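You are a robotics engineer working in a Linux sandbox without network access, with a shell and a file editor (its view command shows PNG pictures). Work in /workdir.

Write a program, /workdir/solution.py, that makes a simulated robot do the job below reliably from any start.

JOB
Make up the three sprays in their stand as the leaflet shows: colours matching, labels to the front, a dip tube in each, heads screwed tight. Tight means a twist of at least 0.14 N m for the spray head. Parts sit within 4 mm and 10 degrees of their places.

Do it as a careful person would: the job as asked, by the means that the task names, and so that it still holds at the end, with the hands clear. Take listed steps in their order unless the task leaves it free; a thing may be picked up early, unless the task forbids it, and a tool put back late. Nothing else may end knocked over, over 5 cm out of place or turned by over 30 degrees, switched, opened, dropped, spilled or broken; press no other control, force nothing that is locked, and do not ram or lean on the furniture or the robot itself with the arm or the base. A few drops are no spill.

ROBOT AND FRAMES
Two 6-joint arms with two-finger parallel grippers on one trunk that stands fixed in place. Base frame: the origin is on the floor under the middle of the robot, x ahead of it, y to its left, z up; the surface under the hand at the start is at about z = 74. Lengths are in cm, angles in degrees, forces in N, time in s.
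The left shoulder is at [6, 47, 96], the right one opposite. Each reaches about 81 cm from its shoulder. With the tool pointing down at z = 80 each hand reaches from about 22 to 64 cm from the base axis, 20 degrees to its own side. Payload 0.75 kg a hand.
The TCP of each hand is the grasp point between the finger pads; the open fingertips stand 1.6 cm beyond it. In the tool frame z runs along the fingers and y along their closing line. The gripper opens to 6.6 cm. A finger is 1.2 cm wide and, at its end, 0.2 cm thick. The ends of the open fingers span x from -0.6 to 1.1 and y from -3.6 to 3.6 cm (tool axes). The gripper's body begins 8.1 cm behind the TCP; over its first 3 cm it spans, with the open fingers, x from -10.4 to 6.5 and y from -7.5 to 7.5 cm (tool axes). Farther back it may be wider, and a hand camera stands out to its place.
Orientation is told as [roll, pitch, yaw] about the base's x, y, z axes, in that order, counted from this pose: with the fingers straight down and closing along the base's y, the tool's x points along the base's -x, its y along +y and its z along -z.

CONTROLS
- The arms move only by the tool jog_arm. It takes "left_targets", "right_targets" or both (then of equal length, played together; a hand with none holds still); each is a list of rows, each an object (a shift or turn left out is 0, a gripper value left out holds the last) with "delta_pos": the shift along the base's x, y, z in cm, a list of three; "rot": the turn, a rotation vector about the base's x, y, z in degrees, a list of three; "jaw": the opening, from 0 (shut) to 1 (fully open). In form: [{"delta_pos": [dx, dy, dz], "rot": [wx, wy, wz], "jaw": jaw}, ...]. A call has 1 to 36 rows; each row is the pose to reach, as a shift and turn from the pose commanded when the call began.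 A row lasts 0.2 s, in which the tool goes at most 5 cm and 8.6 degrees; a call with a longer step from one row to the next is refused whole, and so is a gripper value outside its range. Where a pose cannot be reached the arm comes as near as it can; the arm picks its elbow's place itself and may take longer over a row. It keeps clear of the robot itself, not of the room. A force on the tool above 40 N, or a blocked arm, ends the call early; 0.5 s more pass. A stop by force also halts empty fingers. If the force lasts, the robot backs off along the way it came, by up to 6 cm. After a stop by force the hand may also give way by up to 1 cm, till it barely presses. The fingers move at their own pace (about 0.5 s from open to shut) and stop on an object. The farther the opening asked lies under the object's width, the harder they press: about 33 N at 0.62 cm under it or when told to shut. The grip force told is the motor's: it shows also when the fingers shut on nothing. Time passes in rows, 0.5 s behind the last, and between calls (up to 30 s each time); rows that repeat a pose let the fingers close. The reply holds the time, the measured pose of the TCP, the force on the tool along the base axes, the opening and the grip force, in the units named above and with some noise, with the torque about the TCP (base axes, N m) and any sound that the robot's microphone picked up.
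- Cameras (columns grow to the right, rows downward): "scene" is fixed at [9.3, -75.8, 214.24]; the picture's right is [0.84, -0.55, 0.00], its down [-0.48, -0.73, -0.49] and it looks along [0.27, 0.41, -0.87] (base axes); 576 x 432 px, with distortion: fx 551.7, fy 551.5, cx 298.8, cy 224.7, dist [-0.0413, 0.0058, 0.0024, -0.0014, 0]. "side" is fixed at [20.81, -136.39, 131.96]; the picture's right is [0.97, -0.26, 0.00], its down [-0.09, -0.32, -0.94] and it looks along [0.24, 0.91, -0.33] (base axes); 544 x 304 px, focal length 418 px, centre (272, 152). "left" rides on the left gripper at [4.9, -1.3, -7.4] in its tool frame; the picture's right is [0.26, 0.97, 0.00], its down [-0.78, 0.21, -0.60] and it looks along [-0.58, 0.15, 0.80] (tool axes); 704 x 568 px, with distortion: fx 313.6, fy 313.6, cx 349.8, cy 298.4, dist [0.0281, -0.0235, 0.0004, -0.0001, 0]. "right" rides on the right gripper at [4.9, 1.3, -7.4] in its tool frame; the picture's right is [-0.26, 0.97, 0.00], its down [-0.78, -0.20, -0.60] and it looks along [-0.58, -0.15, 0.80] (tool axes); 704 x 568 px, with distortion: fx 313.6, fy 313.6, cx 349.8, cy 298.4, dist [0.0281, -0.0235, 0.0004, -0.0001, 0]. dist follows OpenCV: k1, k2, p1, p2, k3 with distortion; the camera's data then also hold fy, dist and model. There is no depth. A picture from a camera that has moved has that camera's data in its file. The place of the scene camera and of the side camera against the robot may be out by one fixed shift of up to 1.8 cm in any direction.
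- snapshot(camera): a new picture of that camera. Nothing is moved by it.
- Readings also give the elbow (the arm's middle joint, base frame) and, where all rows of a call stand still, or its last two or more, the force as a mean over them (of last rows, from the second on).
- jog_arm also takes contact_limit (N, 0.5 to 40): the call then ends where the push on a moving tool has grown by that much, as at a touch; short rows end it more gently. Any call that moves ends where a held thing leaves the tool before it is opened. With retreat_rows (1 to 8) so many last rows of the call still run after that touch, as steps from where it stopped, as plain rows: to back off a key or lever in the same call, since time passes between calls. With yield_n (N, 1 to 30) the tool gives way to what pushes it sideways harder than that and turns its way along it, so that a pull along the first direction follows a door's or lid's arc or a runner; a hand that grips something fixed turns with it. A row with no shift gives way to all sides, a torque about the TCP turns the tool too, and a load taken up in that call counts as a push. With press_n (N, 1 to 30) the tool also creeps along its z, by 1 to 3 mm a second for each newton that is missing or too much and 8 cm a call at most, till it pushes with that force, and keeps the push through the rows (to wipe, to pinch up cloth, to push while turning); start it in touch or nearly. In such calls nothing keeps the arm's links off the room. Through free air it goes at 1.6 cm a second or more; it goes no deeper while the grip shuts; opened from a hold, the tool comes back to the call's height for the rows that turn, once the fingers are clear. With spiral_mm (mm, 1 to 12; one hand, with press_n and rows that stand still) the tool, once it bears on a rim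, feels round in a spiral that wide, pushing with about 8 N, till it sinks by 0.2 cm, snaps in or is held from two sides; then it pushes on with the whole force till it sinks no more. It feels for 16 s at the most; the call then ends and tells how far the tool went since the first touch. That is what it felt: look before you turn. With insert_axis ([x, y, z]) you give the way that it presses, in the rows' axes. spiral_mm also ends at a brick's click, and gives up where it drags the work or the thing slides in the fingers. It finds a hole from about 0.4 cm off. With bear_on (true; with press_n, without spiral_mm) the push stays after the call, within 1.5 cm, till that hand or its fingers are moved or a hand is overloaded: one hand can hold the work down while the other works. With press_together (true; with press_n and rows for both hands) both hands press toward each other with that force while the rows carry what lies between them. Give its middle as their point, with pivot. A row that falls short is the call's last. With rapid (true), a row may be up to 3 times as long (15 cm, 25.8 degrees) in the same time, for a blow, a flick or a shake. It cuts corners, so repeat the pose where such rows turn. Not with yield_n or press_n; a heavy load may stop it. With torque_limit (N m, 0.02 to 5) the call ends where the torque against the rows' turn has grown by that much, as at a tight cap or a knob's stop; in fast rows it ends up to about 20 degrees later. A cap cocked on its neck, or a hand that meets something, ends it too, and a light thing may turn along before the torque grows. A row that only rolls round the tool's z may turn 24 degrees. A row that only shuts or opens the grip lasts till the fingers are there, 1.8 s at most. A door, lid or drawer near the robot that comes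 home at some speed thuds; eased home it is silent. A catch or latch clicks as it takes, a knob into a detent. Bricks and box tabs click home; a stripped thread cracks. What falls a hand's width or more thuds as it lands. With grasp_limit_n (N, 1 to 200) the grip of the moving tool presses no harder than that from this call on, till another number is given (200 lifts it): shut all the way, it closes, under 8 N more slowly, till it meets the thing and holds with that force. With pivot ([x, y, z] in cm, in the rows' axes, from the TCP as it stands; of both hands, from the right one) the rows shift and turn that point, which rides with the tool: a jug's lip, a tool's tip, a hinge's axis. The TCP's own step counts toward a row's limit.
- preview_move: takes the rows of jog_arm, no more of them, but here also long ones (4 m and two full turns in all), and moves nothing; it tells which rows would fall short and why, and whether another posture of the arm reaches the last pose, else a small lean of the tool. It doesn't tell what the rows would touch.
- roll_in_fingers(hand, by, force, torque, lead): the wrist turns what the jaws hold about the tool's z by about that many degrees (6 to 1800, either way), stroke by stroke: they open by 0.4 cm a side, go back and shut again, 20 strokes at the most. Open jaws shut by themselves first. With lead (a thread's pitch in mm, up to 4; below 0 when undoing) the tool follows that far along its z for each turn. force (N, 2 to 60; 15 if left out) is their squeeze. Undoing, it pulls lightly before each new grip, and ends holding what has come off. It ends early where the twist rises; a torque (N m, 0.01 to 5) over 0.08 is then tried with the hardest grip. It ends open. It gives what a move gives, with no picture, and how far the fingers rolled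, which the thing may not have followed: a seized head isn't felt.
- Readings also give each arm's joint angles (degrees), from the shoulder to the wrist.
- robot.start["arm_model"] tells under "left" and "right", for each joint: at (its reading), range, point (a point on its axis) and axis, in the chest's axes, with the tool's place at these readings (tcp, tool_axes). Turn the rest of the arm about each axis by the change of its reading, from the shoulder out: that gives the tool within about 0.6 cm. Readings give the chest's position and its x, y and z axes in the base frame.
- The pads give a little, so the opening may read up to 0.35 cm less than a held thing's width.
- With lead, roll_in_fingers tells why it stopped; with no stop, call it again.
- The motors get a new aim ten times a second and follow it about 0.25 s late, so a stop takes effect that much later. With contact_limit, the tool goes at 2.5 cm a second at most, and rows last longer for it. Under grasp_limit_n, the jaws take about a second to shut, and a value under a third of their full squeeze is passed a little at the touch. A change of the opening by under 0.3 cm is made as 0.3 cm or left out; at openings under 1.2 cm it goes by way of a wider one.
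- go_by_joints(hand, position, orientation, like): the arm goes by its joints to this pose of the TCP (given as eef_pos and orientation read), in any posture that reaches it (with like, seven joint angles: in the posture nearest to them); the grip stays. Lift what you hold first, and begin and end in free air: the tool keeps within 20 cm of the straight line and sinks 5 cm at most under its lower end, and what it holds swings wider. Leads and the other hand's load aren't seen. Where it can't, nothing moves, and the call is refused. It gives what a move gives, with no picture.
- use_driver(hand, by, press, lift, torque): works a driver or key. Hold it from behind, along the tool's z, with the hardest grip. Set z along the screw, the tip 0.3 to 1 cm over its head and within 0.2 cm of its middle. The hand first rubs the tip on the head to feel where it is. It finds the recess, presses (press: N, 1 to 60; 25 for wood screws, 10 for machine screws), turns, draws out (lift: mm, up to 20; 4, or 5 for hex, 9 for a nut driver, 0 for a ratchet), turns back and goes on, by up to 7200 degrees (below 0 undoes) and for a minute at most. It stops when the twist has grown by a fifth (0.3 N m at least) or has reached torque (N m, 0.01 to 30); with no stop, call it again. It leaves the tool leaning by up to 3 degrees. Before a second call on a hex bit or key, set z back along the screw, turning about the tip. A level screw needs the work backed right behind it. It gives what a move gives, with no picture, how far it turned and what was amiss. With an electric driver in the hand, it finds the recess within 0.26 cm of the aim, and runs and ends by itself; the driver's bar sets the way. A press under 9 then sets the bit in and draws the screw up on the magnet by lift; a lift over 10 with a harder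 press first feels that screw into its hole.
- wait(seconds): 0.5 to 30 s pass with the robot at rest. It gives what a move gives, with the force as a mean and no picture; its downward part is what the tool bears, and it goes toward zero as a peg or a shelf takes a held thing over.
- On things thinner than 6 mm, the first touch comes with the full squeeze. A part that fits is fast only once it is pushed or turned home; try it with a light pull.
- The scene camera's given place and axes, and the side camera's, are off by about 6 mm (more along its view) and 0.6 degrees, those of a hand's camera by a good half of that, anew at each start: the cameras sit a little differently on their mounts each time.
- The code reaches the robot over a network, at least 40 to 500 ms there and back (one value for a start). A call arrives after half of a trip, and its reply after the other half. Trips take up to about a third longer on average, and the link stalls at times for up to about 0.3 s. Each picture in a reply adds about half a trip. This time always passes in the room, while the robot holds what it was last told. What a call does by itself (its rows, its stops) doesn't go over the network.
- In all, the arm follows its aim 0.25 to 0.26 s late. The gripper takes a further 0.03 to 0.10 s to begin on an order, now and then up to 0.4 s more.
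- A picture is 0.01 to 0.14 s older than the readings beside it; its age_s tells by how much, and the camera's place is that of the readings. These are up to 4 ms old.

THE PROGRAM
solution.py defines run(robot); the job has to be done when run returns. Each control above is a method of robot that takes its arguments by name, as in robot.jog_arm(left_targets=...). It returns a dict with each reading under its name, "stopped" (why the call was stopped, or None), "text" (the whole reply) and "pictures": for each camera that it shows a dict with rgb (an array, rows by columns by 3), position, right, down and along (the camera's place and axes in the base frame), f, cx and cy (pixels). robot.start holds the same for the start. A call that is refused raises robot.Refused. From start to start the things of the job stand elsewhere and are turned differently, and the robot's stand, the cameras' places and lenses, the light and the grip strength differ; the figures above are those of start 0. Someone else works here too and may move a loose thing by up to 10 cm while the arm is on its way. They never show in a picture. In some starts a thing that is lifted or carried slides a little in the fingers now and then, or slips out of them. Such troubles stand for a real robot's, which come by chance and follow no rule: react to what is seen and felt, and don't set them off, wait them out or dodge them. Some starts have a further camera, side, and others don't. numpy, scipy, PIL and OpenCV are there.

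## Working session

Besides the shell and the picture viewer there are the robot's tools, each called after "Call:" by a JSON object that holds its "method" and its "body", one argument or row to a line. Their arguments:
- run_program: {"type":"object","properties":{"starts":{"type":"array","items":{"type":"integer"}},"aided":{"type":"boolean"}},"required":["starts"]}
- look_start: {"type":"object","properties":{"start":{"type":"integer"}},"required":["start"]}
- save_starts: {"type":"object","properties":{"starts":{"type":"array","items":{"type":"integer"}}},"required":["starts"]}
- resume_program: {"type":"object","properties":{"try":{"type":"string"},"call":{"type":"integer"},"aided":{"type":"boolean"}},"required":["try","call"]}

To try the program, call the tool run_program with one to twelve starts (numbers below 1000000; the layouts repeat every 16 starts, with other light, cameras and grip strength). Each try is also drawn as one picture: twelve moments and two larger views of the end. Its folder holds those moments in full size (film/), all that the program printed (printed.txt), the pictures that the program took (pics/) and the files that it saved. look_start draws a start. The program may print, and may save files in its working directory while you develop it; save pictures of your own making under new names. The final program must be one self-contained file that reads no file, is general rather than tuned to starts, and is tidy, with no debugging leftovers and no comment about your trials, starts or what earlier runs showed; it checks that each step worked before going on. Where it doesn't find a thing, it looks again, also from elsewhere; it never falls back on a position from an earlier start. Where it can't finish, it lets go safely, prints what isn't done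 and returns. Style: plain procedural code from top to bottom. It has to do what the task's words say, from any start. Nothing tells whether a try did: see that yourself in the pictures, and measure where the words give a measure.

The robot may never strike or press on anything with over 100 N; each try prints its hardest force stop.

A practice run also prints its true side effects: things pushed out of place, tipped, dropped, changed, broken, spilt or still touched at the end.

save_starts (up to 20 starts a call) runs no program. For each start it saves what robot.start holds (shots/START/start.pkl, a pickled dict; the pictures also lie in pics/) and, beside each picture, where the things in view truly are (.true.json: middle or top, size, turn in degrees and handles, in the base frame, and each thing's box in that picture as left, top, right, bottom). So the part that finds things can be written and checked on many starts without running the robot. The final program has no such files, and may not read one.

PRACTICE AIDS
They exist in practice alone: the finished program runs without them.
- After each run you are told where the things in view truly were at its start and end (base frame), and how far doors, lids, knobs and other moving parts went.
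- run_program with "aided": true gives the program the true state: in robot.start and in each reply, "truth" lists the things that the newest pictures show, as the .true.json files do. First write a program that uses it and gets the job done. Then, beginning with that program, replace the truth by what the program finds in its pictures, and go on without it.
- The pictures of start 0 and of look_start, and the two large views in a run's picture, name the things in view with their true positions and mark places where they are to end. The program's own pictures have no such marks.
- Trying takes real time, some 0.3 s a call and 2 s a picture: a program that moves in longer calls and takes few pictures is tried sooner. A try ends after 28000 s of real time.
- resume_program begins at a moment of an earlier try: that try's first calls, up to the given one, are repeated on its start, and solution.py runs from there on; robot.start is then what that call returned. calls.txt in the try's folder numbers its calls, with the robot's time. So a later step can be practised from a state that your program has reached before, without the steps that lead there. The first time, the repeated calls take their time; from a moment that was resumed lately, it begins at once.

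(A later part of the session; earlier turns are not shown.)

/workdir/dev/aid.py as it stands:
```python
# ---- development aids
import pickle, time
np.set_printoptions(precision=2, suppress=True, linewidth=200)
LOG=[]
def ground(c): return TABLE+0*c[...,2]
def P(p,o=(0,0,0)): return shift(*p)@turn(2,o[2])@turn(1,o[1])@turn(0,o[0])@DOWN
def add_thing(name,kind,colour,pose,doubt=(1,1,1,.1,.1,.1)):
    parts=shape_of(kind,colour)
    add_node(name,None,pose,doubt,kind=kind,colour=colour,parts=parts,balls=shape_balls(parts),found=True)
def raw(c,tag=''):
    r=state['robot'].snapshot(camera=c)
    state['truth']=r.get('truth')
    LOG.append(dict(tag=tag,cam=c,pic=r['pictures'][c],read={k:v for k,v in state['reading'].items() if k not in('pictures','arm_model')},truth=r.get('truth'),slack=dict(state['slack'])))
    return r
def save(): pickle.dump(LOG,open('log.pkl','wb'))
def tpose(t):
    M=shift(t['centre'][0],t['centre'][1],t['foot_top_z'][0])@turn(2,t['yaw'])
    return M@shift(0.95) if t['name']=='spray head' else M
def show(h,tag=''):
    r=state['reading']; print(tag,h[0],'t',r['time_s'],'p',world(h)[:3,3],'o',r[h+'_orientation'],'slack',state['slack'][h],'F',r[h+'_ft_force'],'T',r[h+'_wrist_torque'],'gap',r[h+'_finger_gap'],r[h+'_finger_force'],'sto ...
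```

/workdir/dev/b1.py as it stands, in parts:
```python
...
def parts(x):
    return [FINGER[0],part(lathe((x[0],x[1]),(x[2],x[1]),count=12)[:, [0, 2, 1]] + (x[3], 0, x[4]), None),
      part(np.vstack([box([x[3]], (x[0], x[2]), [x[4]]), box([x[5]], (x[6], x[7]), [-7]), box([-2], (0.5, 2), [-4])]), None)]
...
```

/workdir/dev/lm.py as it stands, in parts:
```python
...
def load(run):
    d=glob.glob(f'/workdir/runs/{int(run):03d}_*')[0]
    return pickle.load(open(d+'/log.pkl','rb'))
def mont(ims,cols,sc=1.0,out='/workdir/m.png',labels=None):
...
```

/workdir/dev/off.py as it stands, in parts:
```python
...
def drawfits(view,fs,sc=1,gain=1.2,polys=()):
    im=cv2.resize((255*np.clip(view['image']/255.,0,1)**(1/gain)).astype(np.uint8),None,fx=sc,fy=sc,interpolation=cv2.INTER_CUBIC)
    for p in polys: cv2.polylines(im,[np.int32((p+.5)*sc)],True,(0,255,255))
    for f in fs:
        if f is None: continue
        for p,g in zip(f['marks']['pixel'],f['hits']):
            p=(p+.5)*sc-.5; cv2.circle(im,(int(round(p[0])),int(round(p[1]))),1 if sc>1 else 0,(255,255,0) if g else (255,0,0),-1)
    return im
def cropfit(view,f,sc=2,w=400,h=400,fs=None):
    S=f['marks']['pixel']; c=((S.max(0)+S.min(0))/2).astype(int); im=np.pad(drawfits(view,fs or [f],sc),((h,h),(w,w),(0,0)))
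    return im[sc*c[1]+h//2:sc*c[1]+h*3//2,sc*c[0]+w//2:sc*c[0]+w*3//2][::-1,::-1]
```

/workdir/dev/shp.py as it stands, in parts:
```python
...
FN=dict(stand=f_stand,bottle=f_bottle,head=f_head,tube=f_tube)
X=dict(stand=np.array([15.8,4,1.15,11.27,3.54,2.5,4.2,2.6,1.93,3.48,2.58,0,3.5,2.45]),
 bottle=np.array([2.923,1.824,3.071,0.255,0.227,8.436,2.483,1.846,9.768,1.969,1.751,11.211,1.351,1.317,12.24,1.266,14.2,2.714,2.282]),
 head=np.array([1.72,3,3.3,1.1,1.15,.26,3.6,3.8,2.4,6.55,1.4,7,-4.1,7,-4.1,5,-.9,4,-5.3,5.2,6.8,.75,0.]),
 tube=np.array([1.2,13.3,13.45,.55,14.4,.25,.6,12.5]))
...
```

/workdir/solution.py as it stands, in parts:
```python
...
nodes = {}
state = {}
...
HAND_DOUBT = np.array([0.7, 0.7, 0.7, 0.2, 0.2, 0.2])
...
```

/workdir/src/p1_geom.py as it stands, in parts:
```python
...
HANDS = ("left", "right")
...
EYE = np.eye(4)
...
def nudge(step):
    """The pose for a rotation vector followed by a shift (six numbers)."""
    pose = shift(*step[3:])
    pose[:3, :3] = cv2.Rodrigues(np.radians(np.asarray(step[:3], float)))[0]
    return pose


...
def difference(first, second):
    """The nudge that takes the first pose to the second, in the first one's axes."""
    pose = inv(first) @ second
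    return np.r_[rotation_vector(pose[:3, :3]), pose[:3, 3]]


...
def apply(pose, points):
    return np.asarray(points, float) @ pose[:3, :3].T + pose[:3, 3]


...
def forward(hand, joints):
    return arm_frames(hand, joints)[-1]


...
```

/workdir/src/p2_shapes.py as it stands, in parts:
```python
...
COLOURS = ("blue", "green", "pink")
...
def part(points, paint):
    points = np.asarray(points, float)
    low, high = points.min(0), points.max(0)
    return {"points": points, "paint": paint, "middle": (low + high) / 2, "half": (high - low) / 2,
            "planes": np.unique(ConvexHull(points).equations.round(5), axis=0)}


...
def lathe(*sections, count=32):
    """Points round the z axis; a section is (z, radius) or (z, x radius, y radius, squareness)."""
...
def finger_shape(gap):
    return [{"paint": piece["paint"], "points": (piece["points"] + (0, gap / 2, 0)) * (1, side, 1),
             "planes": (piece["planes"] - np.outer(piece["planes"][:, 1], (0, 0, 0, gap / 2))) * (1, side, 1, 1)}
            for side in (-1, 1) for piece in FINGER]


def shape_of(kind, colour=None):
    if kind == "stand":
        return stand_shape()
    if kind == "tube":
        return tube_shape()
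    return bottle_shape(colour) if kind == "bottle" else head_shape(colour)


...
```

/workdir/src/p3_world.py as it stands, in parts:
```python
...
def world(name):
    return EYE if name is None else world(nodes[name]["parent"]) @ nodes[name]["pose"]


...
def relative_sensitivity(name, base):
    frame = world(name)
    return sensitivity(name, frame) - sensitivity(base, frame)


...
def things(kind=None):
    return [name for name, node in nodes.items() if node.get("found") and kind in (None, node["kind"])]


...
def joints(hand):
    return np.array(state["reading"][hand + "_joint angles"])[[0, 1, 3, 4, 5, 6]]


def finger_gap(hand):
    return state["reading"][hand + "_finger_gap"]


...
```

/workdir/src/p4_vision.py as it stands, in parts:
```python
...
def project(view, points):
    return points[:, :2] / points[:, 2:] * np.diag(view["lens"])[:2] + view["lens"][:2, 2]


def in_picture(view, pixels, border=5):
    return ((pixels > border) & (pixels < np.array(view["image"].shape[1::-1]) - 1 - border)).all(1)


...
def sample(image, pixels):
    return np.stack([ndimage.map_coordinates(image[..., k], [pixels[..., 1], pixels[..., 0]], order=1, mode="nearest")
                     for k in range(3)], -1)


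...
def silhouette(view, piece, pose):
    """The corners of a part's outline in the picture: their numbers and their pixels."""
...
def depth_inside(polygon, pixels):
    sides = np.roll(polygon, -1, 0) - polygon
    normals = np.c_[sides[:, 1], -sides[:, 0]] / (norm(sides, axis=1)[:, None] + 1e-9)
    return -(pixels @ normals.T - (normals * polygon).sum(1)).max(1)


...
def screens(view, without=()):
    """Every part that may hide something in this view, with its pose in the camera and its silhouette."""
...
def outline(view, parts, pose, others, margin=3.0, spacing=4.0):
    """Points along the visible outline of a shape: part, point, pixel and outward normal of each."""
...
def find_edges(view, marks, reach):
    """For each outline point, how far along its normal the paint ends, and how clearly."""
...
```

View /workdir/start0/pics/000_scene.png

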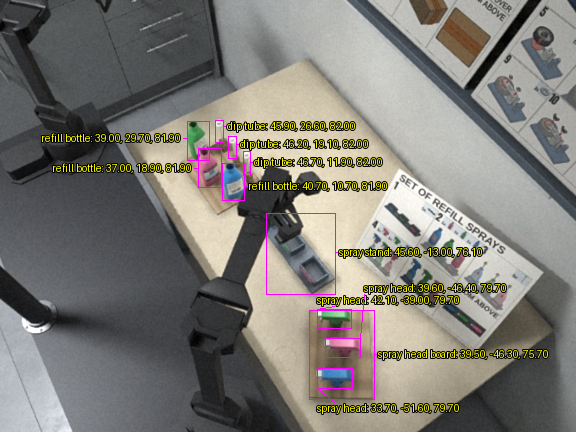

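View /workdir/start0/pics/000_right.png

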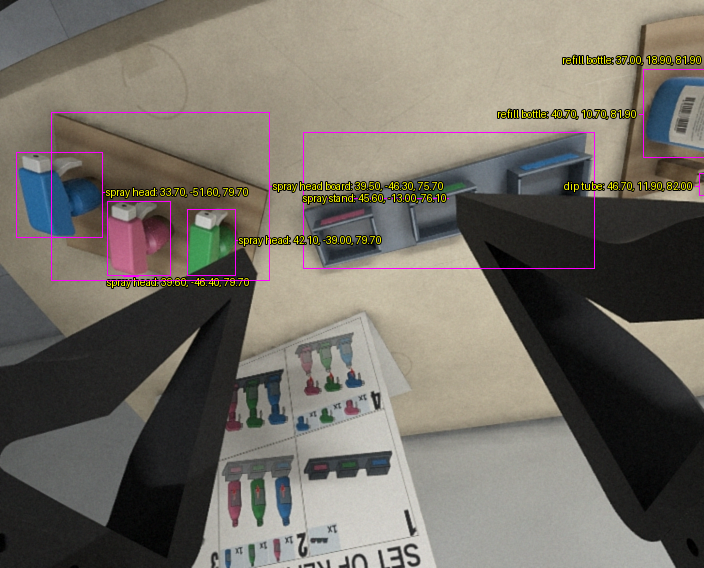

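```bash
cd /workdir && ls runs runs/* | head -80; cat dev/lm.py; cat dev/b1.py
```

```text
runs:
002_start9
003_start2
005_start0
006_start0
007_start1
007_start2
007_start4
008_start1
008_start12
008_start15
008_start2
008_start7

runs/002_start9:
pics

runs/003_start2:
calls.txt
film
film.png
log.pkl
pics
printed.txt
solution.py

runs/005_start0:
calls.txt
film
film.png
log.pkl
pics
printed.txt
solution.py

runs/006_start0:
calls.txt
film
film.png
log.pkl
pics
printed.txt
solution.py

runs/007_start1:
calls.txt
film
film.png
log.pkl
pics
printed.txt
solution.py

runs/007_start2:
calls.txt
film
film.png
log.pkl
pics
printed.txt
solution.py

runs/007_start4:
calls.txt
film
film.png
log.pkl
pics
printed.txt
solution.py

runs/008_start1:
calls.txt
film
film.png
log.pkl
pics
printed.txt
solution.py

import sys,pickle,glob
from PIL import Image, ImageDraw
import numpy as np
def load(run):
    d=glob.glob(f'/workdir/runs/{int(run):03d}_*')[0]
    return pickle.load(open(d+'/log.pkl','rb'))
def mont(ims,cols,sc=1.0,out='/workdir/m.png',labels=None):
    ims=[Image.fromarray(np.ascontiguousarray(i)) if isinstance(i,np.ndarray) else i for i in ims]
    ims=[im.resize((int(im.width*sc),int(im.height*sc)),Image.LANCZOS) for im in ims]
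    w=max(i.width for i in ims); h=max(i.height for i in ims)
    W=Image.new('RGB',(w*cols,h*((len(ims)+cols-1)//cols)))
    for i,im in enumerate(ims):
        if labels: ImageDraw.Draw(im).text((3,3),str(labels[i]),fill=(255,255,0))
        W.paste(im,((i%cols)*w,(i//cols)*h))
    W.save(out)
if __name__=='__main__':
    L=load(sys.argv[1]); cols=int(sys.argv[2]); sc=float(sys.argv[3])
    idx=[]
    for a in sys.argv[4:]:
        if '-' in a[1:]: lo,hi=a.split('-'); idx+=list(range(int(lo),min(len(L)-1,int(hi))+1))
        else: idx.append(int(a))
    mont([L[i]['pic']['rgb'][::-1,::-1] if L[i]['cam'] in('left','right') else L[i]['pic']['rgb'] for i in idx],cols,sc,labels=[f"{i} {L[i]['cam']} {L[i]['tag']}" for i in idx])
def crop(rgb,x0,y0,x1,y1,sc=3,gain=1.0,grid=20):
    import cv2
    a=np.clip(255*(rgb[y0:y1,x0:x1]/255.)**(1/gain),0,255).astype(np.uint8)
    a=cv2.resize(a,None,fx=sc,fy=sc,interpolation=cv2.INTER_CUBIC)
    im=Image.fromarray(a); d=ImageDraw.Draw(im)
    if grid:
        for x in range(-(-x0//grid)*grid,x1,grid):
            d.line([((x-x0+.5)*sc,0),((x-x0+.5)*sc,8)],fill=(255,0,0)); d.text(((x-x0)*sc+3,8),str(x),fill=(255,0,0))
        for y in range(-(-y0//grid)*grid,y1,grid):
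            d.line([(0,(y-y0+.5)*sc),(8,(y-y0+.5)*sc)],fill=(255,0,0)); d.text((9,(y-y0)*sc),str(y),fill=(255,0,0))
            for x in range(-(-x0//grid)*grid,x1,grid): d.ellipse([(x-x0+.5)*sc-1,(y-y0+.5)*sc-1,(x-x0+.5)*sc+1,(y-y0+.5)*sc+1],fill=(255,0,0))
    return im
from off import *
from scipy.optimize import minimize
L=loadrun('008_start1'); beginlog(L)
V=[]
for l in L:
    if l['cam'] not in HANDS: continue
    take_reading(l['read']); h=l['cam']
    if l['tag']=='far' and not nodes[h].get('cal'):
        v=make_view(h,l['pic']); f=fit(v,finger_shape(6.6),inv(nodes[h+' camera']['pose']),np.eye(6)*.09,[]); print(f['share'],f['step'])
        if f['share']>.6: nodes[h+' camera']['pose']=inv(f['pose']); nodes[h]['cal']=1
    if l['tag']=='gap': V.append((make_view(h,l['pic']),finger_gap(h)))
def parts(x):
    return [FINGER[0],part(lathe((x[0],x[1]),(x[2],x[1]),count=12)[:, [0, 2, 1]] + (x[3], 0, x[4]), None),
      part(np.vstack([box([x[3]], (x[0], x[2]), [x[4]]), box([x[5]], (x[6], x[7]), [-7]), box([-2], (0.5, 2), [-4])]), None)]
M=[(likeness('black',v['image'])>.5) for v,g in V]
def polys(x,v,g):
    globals()['FINGER'][:]=parts(x); P=inv(nodes[v['camera']]['pose'])
    return [s[1] for p in finger_shape(g) if (s:=silhouette(v,p,P))]
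def cost(x):
    c=0
    for (v,g),m in list(zip(V,M))[6:]:
        im=np.zeros(m.shape,np.uint8)
        for p in polys(x,v,g): cv2.fillConvexPoly(im,np.int32(p*16),1,shift=4)
        c+=(m&(im==0))[40:].sum()*2+(~m&(im>0)).sum()
    return c
x=np.array([.6,1.2,4,1.2,-4.2,-3.2,.5,4.])
for k in range(2):
    r=minimize(cost,x,method='Nelder-Mead',options=dict(maxfev=700,initial_simplex=np.vstack([x,x+.4*np.eye(8)]))); x=r.x; print(x,r.fun)
mont([drawfits(v,[],1,1.5,polys(x,v,g))[::-1,::-1] for v,g in V[1:6:2]+V[7:12:2]],3,.9)
```

```bash
cd /workdir && cat > dev/ba2.py <<'EOF'
from shp import *
import copy
def loadba(s):
    B=pickle.load(open('/workdir/dev/ba_%s.pkl'%s,'rb')); return B
def use(B,o):
    nodes.clear(); nodes.update(B['nodes']); state['reading']=o['read']; state['cov']=B['cov0']
    for h in HANDS:
        nodes[h+' arm']['pose']=forward(h,joints(h)+nodes[h+' arm']['offset']); nodes[h]['pose']=EYE
    nodes[o['h']]['pose']=o['local']
    v=dict(o['view']); v['image']=v['image'].astype(np.float32); return v
if __name__=='__main__':
    kind=sys.argv[1]; ims=[]
    for s in (1,2,7,12,15):
        B=loadba(s)
        for o in B['V']:
            v=use(B,o)
            for n in things(kind):
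                M=inv(world(v['camera']))@world(n)
                m=outline(v,nodes[n]['parts'],M,screens(v,[n]))
                full=outline(v,nodes[n]['parts'],M,[])
                c=apply(M,[(0,0,4 if kind=='head' else 12)]); 
                if len(m['pixel'])<20 or c[0,2]<3: continue
                p=project(v,c)
                if not in_picture(v,p,50)[0] or len(m['pixel'])<.7*len(full['pixel']): continue
                im=np.pad(drawfits(v,[],4),((200,200),(200,200),(0,0))); x,y=np.int32(p[0]*4)
                ims.append((norm(c),im[y:y+400,x:x+400][::-1,::-1].copy()))
    ims.sort(key=lambda a:a[0]); print(len(ims),[round(a[0]) for a in ims[:20]])
    mont([a[1] for a in ims[:16]],4,1,out='/workdir/m_%s.png'%kind)
EOF
cd dev && python3 ba2.py head && python3 ba2.py tube
```

```text
71 [25, 26, 28, 30, 33, 34, 34, 35, 35, 37, 39, 39, 39, 40, 42, 42, 42, 43, 43, 44]
110 [18, 19, 22, 22, 23, 24, 24, 24, 24, 24, 24, 25, 25, 25, 25, 26, 26, 27, 27, 27]
```

View /workdir/m_head.png

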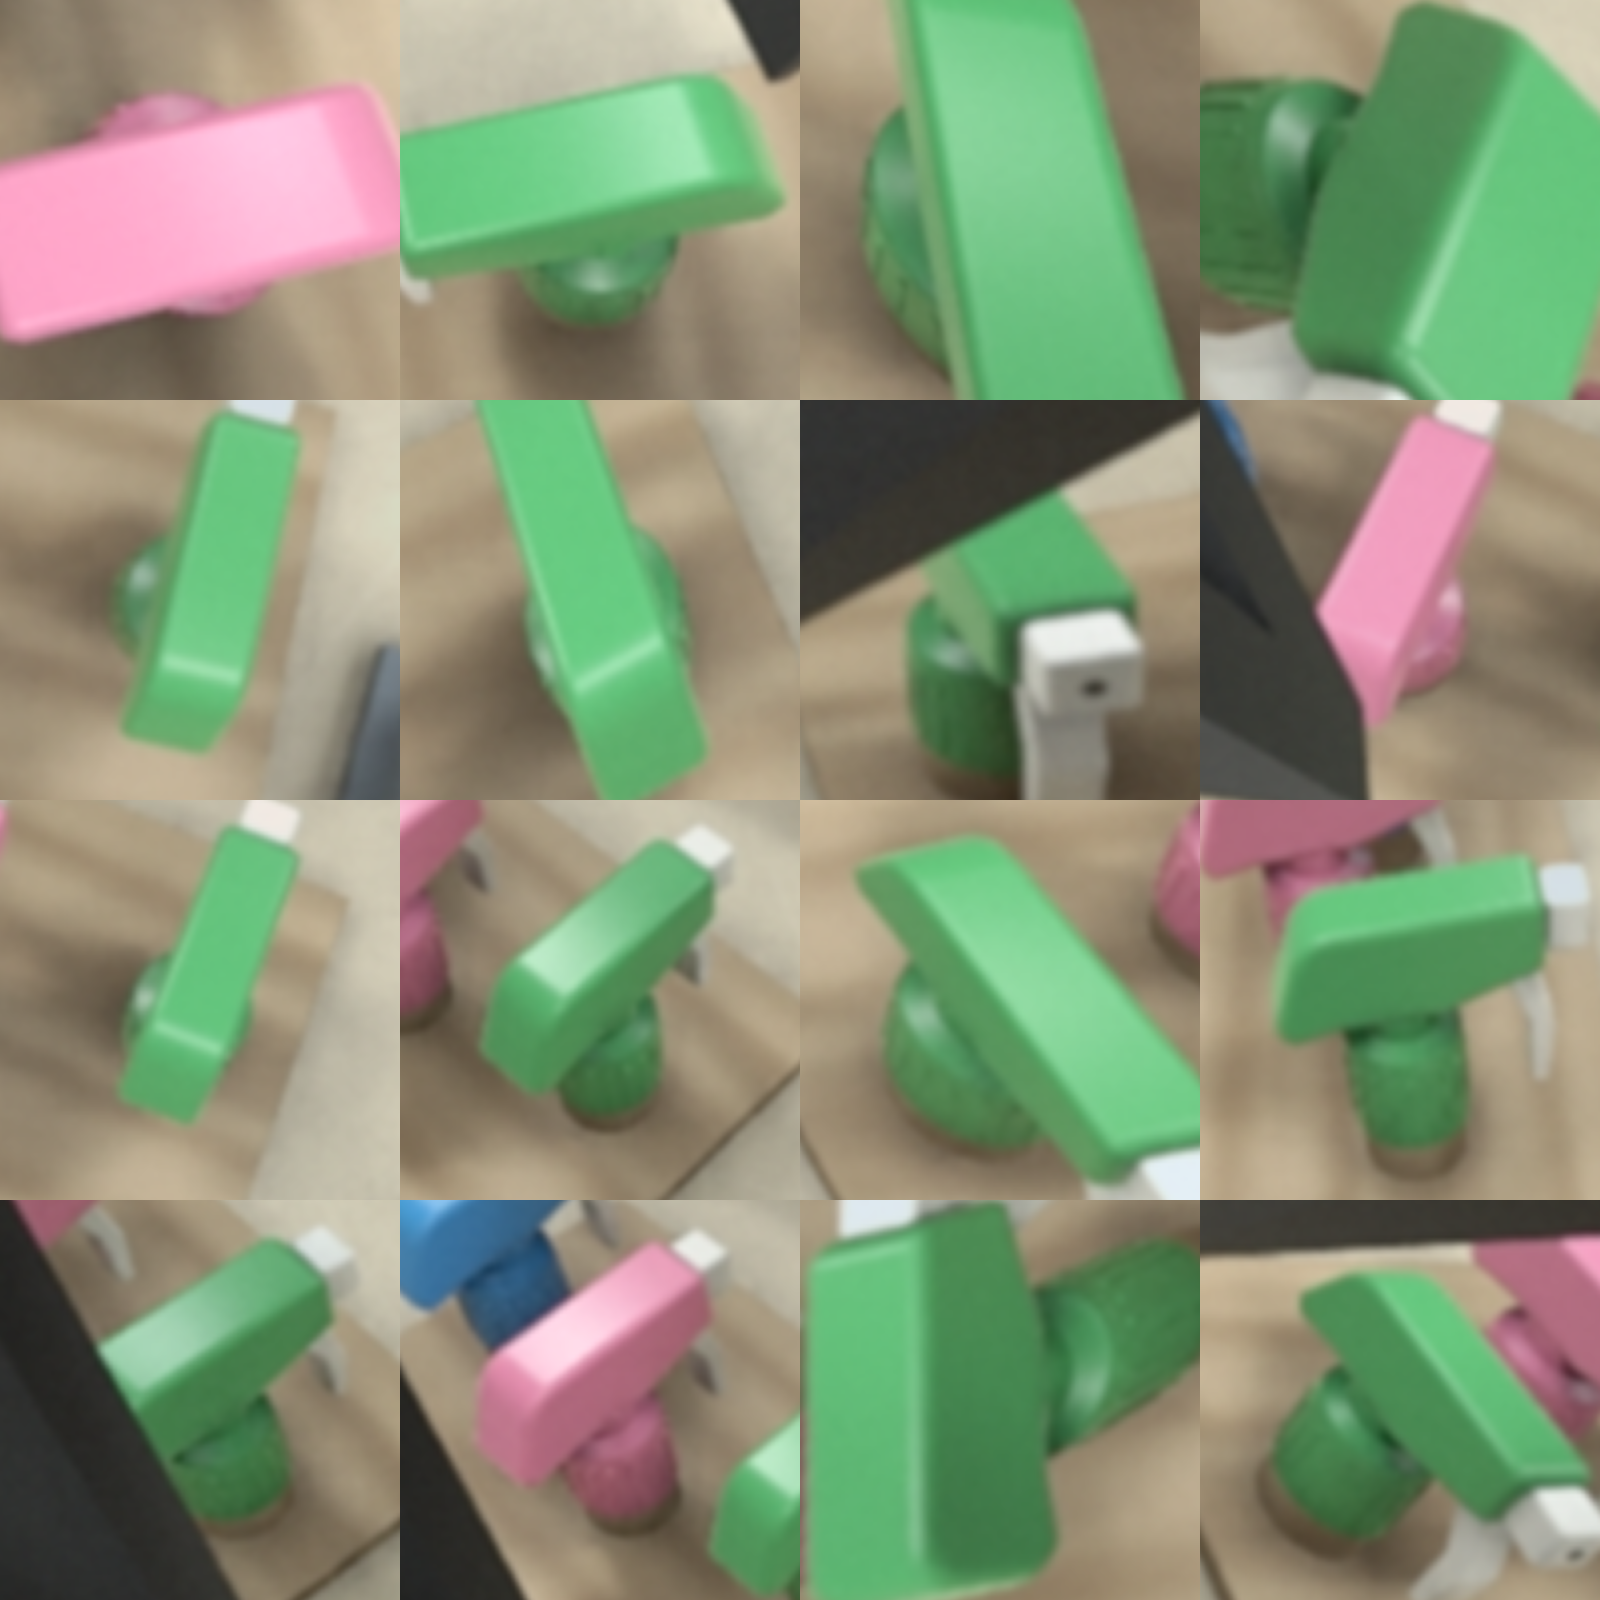

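View /workdir/m_tube.png

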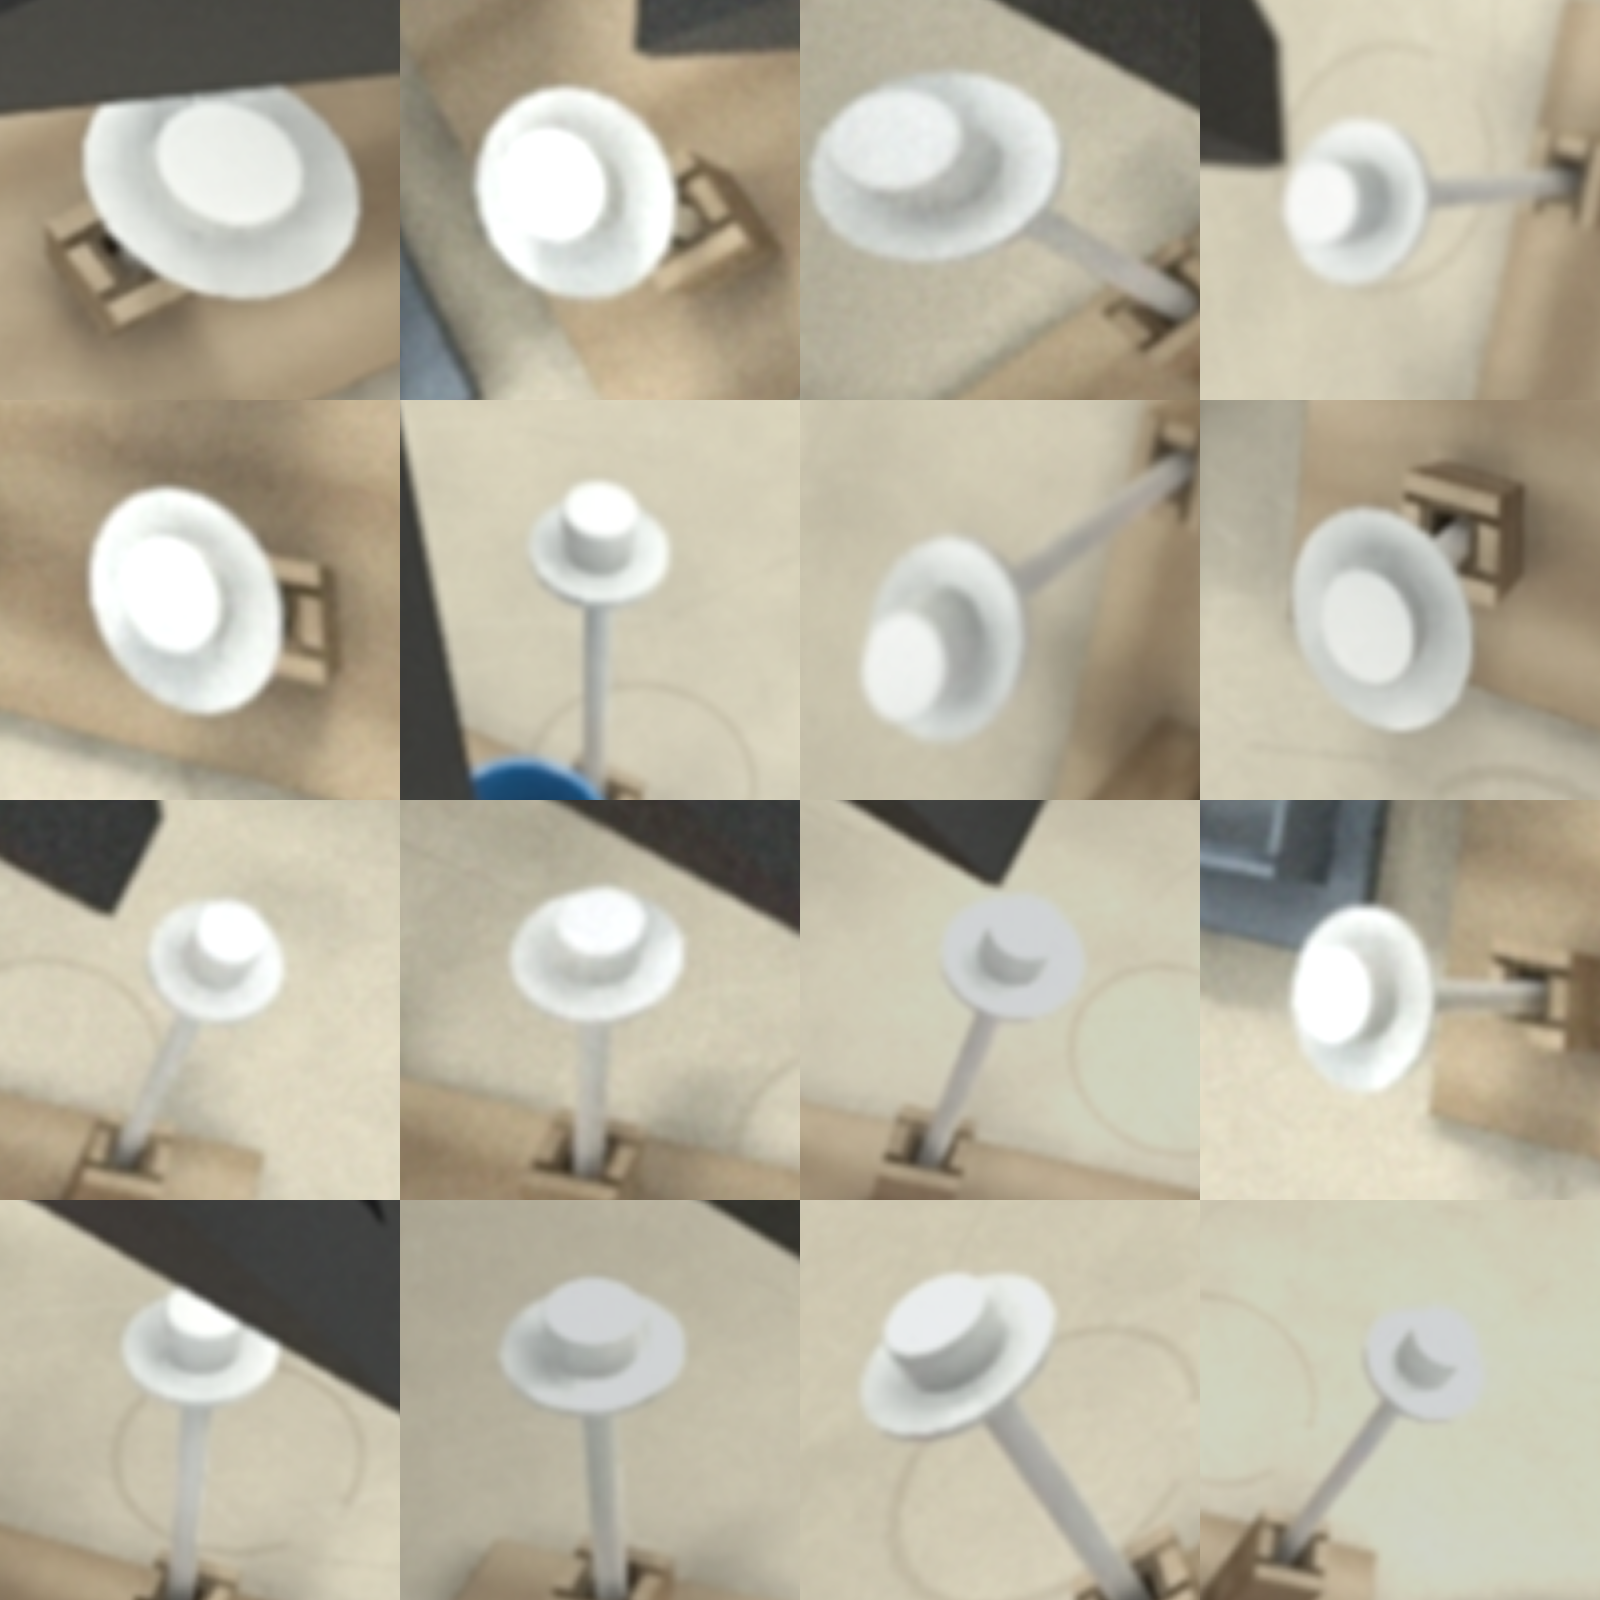

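```bash
cd /workdir && cat > dev/ba3.py <<'EOF'
from ba2 import *
import shp
SS=(1,2,7,12,15); BS={s:loadba(s) for s in SS}
X['tube']=np.array([1.2,13.2,13.3,.56,14.4,.25,.3,12.5]) if not os.path.exists('X.pkl') else X['tube']
K=list(FN); OFF=dict(zip(K,np.cumsum([0]+[len(X[k]) for k in K]))); NS=sum(len(X[k]) for k in K)
X0={k:X[k].copy() for k in K}; SIG={k:np.full(len(X[k]),.3) for k in K}
SIG['stand'][[0,1,6,11]]=.03; SIG['bottle'][16]=.02; SIG['tube'][[4,6,7]]=.02
def iteration(reach):
    base={(k,c):FN[k](X[k],c) for k in K for c in COLOURS}
    pert={k:[FN[k](X[k]+.02*e,'green') for e in np.eye(len(X[k]))] for k in K}
    same={k:[[np.array_equal(a['points'],b['points']) for a,b in zip(p,base[k,'green'])] for p in pert[k]] for k in K}
    Hs=np.diag(1/np.concatenate([SIG[k] for k in K])**2); gs=Hs@np.concatenate([X0[k]-X[k] for k in K]); keep={}; stats={k:[] for k in K}
    for s,B in BS.items():
        for n,nd in B['nodes'].items():
            if 'kind' in nd: nd['parts']=base[nd['kind'],nd['colour']]
        n0=len(B['cov0']); N=n0+6*len(B['V']); H=np.zeros((N+NS,N+NS)); g=np.zeros(N+NS)
        P0=inv(B['cov0']); H[:n0,:n0]=P0; d=np.zeros(n0)
        for n,nd in B['nodes'].items():
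            if n in HANDS: continue
            d[nd['slot']]=nd['offset'] if 'offset' in nd else difference(B['pose0'][n],nd['pose'])
        g[:n0]=-P0@d
        for i,o in enumerate(B['V']):
            v=use(B,o); h=o['h']; sl=slice(n0+6*i,n0+6*i+6); H[sl,sl]+=np.diag(1/HAND_DOUBT**2); g[sl]-=difference(EYE,o['local'])/HAND_DOUBT**2
            for n in things()+[h]:
                if n==h and i%5: continue
                k=nodes[n].get('kind'); parts=nodes[n]['parts'] if k else finger_shape(finger_gap(h))
                M=inv(world(v['camera']))@world(n); m=outline(v,parts,M,screens(v,[n]))
                if len(m['pixel'])<15: continue
                off,w=find_edges(v,m,reach)
                S=relative_sensitivity(n,v['camera']); J=np.zeros((len(off),N+NS)); A=m['slope']@S
                J[:,sl]=A[:,nodes[h]['slot']]; A[:,nodes[h]['slot']]=0; J[:,:n0]=A
                if k:
                    stats[k].append(((w>.2)&(abs(off)<1.5)).mean())
                    for pi in set(m['part']):
                        sel=m['part']==pi; d0=depth_inside(silhouette(v,parts[pi],M)[1],m['pixel'][sel])
                        for j,p in enumerate(pert[k]):
                            if not same[k][j][pi]: J[sel,N+OFF[k]+j]=(depth_inside(silhouette(v,p[pi],M)[1],m['pixel'][sel])-d0)/.02
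                sc=max(.8,reach/3); t=w/(1+(off/sc)**2)**2/(2*sc)**2
                H+=J.T@(J*t[:,None]); g+=J.T@(t*off)
        Hi=inv(H[:N,:N]); C=H[:N,N:]; Hs+=H[N:,N:]-C.T@Hi@C; gs+=g[N:]-C.T@Hi@g[:N]; keep[s]=(Hi,C,g[:N],n0)
    ds=np.linalg.solve(Hs+np.eye(NS)*30,gs); sd=np.sqrt(np.diag(inv(Hs)))
    for k in K: X[k]=X[k]+ds[OFF[k]:OFF[k]+len(X[k])]
    for s,B in BS.items():
        Hi,C,g,n0=keep[s]; dx=Hi@(g-C@ds)
        for n,nd in B['nodes'].items():
            if 'offset' in nd: nd['offset']=nd['offset']+dx[nd['slot']]
            elif n not in HANDS: nd['pose']=nd['pose']@nudge(dx[nd['slot']])
        for i,o in enumerate(B['V']): o['local']=o['local']@nudge(dx[n0+6*i:n0+6*i+6])
    print(reach,{k:np.percentile(v,[10,50]).round(2).tolist() for k,v in stats.items()},abs(ds).max(),flush=True)
    return sd
for r in map(int,sys.argv[1:]): sd=iteration(r)
for k in K: print(k,X[k],'\n   +-',sd[OFF[k]:OFF[k]+len(X[k])])
pickle.dump(X,open('X.pkl','wb'))
for s,B in BS.items():
    for n,nd in B['nodes'].items():
        if 'kind' in nd: nd['parts']=FN[nd['kind']](X[nd['kind']],nd['colour'])
    pickle.dump(B,open('ba_%s.pkl'%s,'wb'))
    print(s,'local rms',np.sqrt(np.mean([difference(EYE,o['local'])**2 for o in B['V']],0)))
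    for k in('head','tube'): print('   ',k,[difference(B['pose0'][n],nd['pose']) for n,nd in B['nodes'].items() if k in n])
EOF
cd dev && time OMP_NUM_THREADS=1 python3 ba3.py 6 6 5 4 4 3 3 3
```

```text
6 {'stand': [0.75, 0.87], 'bottle': [0.45, 0.76], 'head': [0.65, 0.86], 'tube': [0.07, 0.44]} 0.26200171084200213
6 {'stand': [0.78, 0.94], 'bottle': [0.54, 0.8], 'head': [0.73, 0.94], 'tube': [0.1, 0.53]} 0.07816120951548032
5 {'stand': [0.79, 0.95], 'bottle': [0.56, 0.81], 'head': [0.74, 0.94], 'tube': [0.11, 0.52]} 0.06036431353630137
4 {'stand': [0.78, 0.95], 'bottle': [0.55, 0.81], 'head': [0.74, 0.94], 'tube': [0.1, 0.53]} 0.06808979065145988
4 {'stand': [0.78, 0.95], 'bottle': [0.56, 0.81], 'head': [0.74, 0.94], 'tube': [0.1, 0.52]} 0.05944467342963666
3 {'stand': [0.78, 0.95], 'bottle': [0.56, 0.82], 'head': [0.74, 0.94], 'tube': [0.1, 0.52]} 0.07496455462281153
3 {'stand': [0.78, 0.95], 'bottle': [0.58, 0.82], 'head': [0.74, 0.94], 'tube': [0.11, 0.52]} 0.07008803979437345
3 {'stand': [0.78, 0.95], 'bottle': [0.58, 0.82], 'head': [0.74, 0.94], 'tube': [0.15, 0.53]} 0.05854897953920191
stand [15.81  4.    1.01 11.2   3.44  2.34  4.15  2.59  1.87  3.44  2.58  0.21  3.75  2.58] 
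   +- [0.01 0.   0.02 0.01 0.01 0.01 0.02 0.01 0.02 0.02 0.01 0.02 0.08 0.06]
bottle [ 2.94  1.89  2.98  0.26  0.17  8.26  2.67  1.9   9.28  2.01  1.79 11.12  1.37  1.35 12.25  1.29 14.16  2.8   2.32] 
   +- [0.01 0.01 0.05 0.16 0.02 0.05 0.04 0.01 0.12 0.03 0.01 0.05 0.1  0.07 0.16 0.   0.01 0.07 0.06]
head [ 1.72  2.8   3.3   1.16  1.15  0.36  3.7   3.47  2.56  6.13  1.75  6.63 -3.95  7.   -3.93  4.93 -1.19  3.97 -5.17  5.22  6.72  0.74 -0.  ] 
   +- [0.01 0.07 0.24 0.15 0.01 0.03 0.03 0.04 0.04 0.06 0.08 0.03 0.03 0.03 0.03 0.04 0.23 0.08 0.02 0.04 0.03 0.02 0.03]
tube [ 1.19 13.31 13.41  0.59 14.39  0.26  0.3  12.5 ] 
   +- [0.01 0.02 0.02 0.01 0.02 0.   0.02 0.02]
1 local rms [0.11 0.09 0.09 0.03 0.03 0.03]
    head [array([ 0.05, -0.01,  0.  , -0.06, -0.  ,  0.  ]), array([ 0.14, -0.34,  0.27, -0.12, -0.02,  0.  ]), array([ 0.2 , -0.08,  0.06, -0.08, -0.02,  0.  ])]
    tube [array([-0.5 , -0.24, -0.  , -0.03, -0.01, -0.  ]), array([-0.48, -0.41, -0.  , -0.07, -0.04, -0.  ]), array([0.37, 0.37, 0.  , 0.04, 0.02, 0.  ])]
2 local rms [0.22 0.15 0.11 0.06 0.06 0.05]
    head [array([-0.01,  0.07,  0.  ,  0.14,  0.01, -0.  ]), array([ 0.06,  0.02, -0.06,  0.04, -0.05,  0.  ]), array([ 0.11,  0.02,  0.04,  0.09, -0.01,  0.  ])]
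    tube [array([-0.4 , -0.45, -0.  ,  0.04,  0.04, -0.  ]), array([-0.52, -0.35,  0.  ,  0.02, -0.  ,  0.  ]), array([ 0.78,  0.81, -0.  , -0.08,  0.07,  0.  ])]
7 local rms [0.11 0.05 0.1  0.04 0.04 0.05]
    head [array([ 0.13,  0.09,  0.03,  0.02, -0.01,  0.  ]), array([-0.08, -0.08, -0.05,  0.01,  0.02, -0.  ]), array([ 0.09,  0.03,  0.03, -0.08, -0.01,  0.  ])]
    tube [array([-0.37, -0.37, -0.  , -0.01, -0.03, -0.  ]), array([-0.38, -0.5 ,  0.  ,  0.03, -0.03, -0.  ]), array([ 0.95,  0.84,  0.  , -0.09,  0.1 , -0.  ])]
12 local rms [0.11 0.15 0.1  0.06 0.05 0.07]
    head [array([ 0.19,  0.04,  0.07, -0.19, -0.04, -0.  ]), array([ 0.17, -0.15,  0.16, -0.14, -0.01, -0.  ]), array([ 0.15, -0.12,  0.23, -0.2 , -0.02, -0.  ])]
    tube [array([-0.31, -0.1 ,  0.  , -0.04, -0.07,  0.  ]), array([-0.42, -0.35, -0.  , -0.04, -0.06, -0.  ]), array([ 0.62,  0.4 ,  0.  , -0.05, -0.  , -0.  ])]
15 local rms [0.15 0.15 0.18 0.07 0.09 0.11]
    head [array([-0.02, -0.08, -0.01, -0.13,  0.  ,  0.  ]), array([ 0.17, -0.35, -0.11, -0.04, -0.07, -0.  ]), array([ 0.14, -0.15, -0.04, -0.11, -0.05,  0.  ])]
    tube [array([-0.49, -0.22, -0.  , -0.  ,  0.05, -0.  ]), array([-0.73, -0.52,  0.  , -0.  , -0.01,  0.  ]), array([ 0.78,  0.82,  0.  , -0.12,  0.11,  0.  ])]
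real	0m56.836s
user	0m55.266s
sys	0m0.764s
```

```bash
cd /workdir && cat > dev/ba4.py <<'EOF'
from ba2 import *
kind=sys.argv[1]; step=int(sys.argv[2]); ims=[]; zc={'head':4,'tube':9,'bottle':7,'stand':2}[kind]; sh=[]
for s in (1,2,7,12,15):
    B=loadba(s)
    for o in B['V']:
        v=use(B,o)
        for n in things(kind):
            nodes[n]['parts']=shape_of(kind,nodes[n]['colour'])
            M=inv(world(v['camera']))@world(n); c=apply(M,[(0,0,zc)])
            if c[0,2]<3 or not in_picture(v,project(v,c),30)[0]: continue
            f=fit(v,nodes[n]['parts'],M,np.diag([.3,.3,.3,.1,.1,.1])**2,screens(v,[n]))
            if f is None or f['count']<25: continue
            ims.append((f['share'],cropfit(v,f,2 if kind!='stand' else 1,300,300).copy(),'%d %.2f d%.0f'%(s,f['share'],norm(c)))); sh.append((f['share'],*abs(f['step'])))
ims.sort(key=lambda a:a[0]); print(len(ims),np.percentile(sh,[5,25,50,90],axis=0))
ims=ims[::step][:20]; mont([a[1] for a in ims],5,1,labels=[a[2] for a in ims])
EOF
cd dev && python3 ba4.py tube 6
```

```text
139 [[0.29 0.   0.   0.   0.   0.   0.  ]
 [0.43 0.   0.01 0.   0.   0.   0.  ]
 [0.58 0.01 0.01 0.   0.   0.01 0.  ]
 [0.76 0.02 0.03 0.   0.01 0.01 0.01]]
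```

View /workdir/m.png

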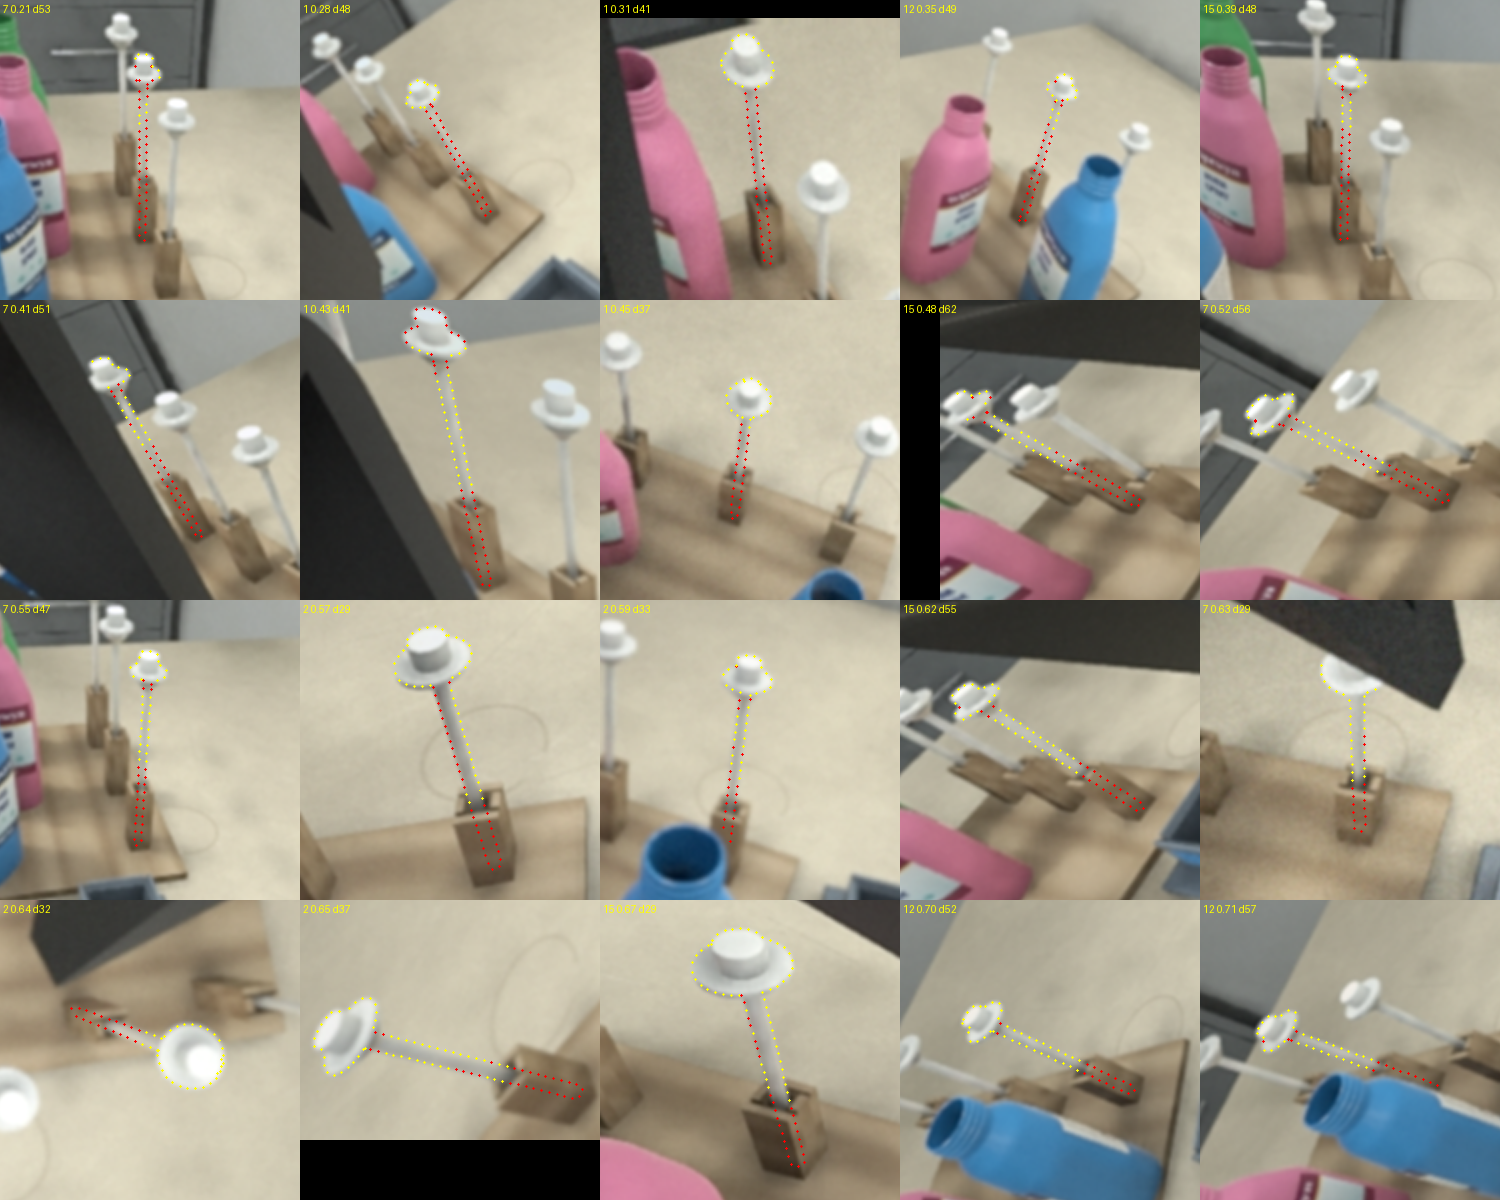

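```bash
cd /workdir && cat > dev/ba5.py <<'EOF'
from ba2 import *
import off
rows=[]
tp=[part(lathe((13.31,1.19),(13.41,1.19)),'white'),part(lathe((13.41,.59),(14.4,.59),count=20),'white'),part(lathe((5.6,.26),(12.2,.26),count=12),'white')]
D=[]
for s in (1,2,7,12,15):
    B=loadba(s)
    for o in B['V']:
        v=use(B,o)
        for n in things('tube'):
            M=inv(world(v['camera']))@world(n); c=apply(M,[(0,0,10)])
            if c[0,2]<3 or norm(c)>40: continue
            m=outline(v,tp,M,screens(v,[n]))
            if len(m['part'])<10: continue
            st=np.arange(-12,13.)
            D.append((s,m['part'],sample(v['image'],m['pixel'][:,None]+st[:,None]*m['normal'][:,None]),norm(c)))
pickle.dump(D,open('white.pkl','wb'))
for s in (1,2,7,12,15):
    for p in (0,2):
        C=np.vstack([d[2][d[1]==p] for d in D if d[0]==s]); 
        ins,out=C[:,10],C[:,15]; cool=lambda c:(c[:,2]-c[:,0])/(c.max(1)+12)
        t=(cool(out)>-.19)&(cool(out)<-.05)
        print(s,p,len(C),t.sum(),'in cool',np.percentile(cool(ins[t]),[5,25,50,95]),'G',np.percentile(ins[t,1],[5,50,95]),'out cool',np.percentile(cool(out[t]),[5,50,95]),'G',np.percentile(out[t,1],[5,50,95]))
EOF
cd dev && python3 ba5.py
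```

```text
1 0 106 105 in cool [-0.03 -0.02 -0.02  0.02] G [190.99 225.8  253.07] out cool [-0.16 -0.15 -0.11] G [150.62 193.35 211.05]
1 2 189 155 in cool [-0.11 -0.08 -0.07 -0.04] G [138.94 176.5  193.55] out cool [-0.16 -0.16 -0.14] G [161.91 192.54 210.76]
2 0 654 514 in cool [-0.03 -0.02 -0.01  0.02] G [187.62 216.16 242.15] out cool [-0.16 -0.15 -0.1 ] G [149.42 185.73 202.78]
2 2 831 625 in cool [-0.12 -0.09 -0.07 -0.04] G [121.73 157.93 179.98] out cool [-0.17 -0.15 -0.1 ] G [112.26 184.94 202.82]
7 0 627 386 in cool [-0.03 -0.02 -0.01  0.01] G [172.18 225.11 254.55] out cool [-0.17 -0.15 -0.12] G [131.45 171.57 206.04]
7 2 680 443 in cool [-0.14 -0.09 -0.07 -0.04] G [119.21 161.38 188.  ] out cool [-0.17 -0.16 -0.12] G [124.46 176.37 200.75]
12 0 176 167 in cool [-0.02 -0.01 -0.01 -0.  ] G [199.91 229.58 250.28] out cool [-0.16 -0.14 -0.12] G [153.33 189.95 200.22]
12 2 386 280 in cool [-0.09 -0.07 -0.05  0.  ] G [135.35 172.1  193.84] out cool [-0.16 -0.15 -0.12] G [104.9  181.39 202.17]
15 0 316 192 in cool [-0.03 -0.02 -0.02  0.  ] G [180.26 218.95 245.5 ] out cool [-0.16 -0.15 -0.11] G [126.49 189.11 208.06]
15 2 422 332 in cool [-0.09 -0.08 -0.06 -0.03] G [143.73 173.51 191.53] out cool [-0.17 -0.15 -0.12] G [ 94.03 182.72 211.81]
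```

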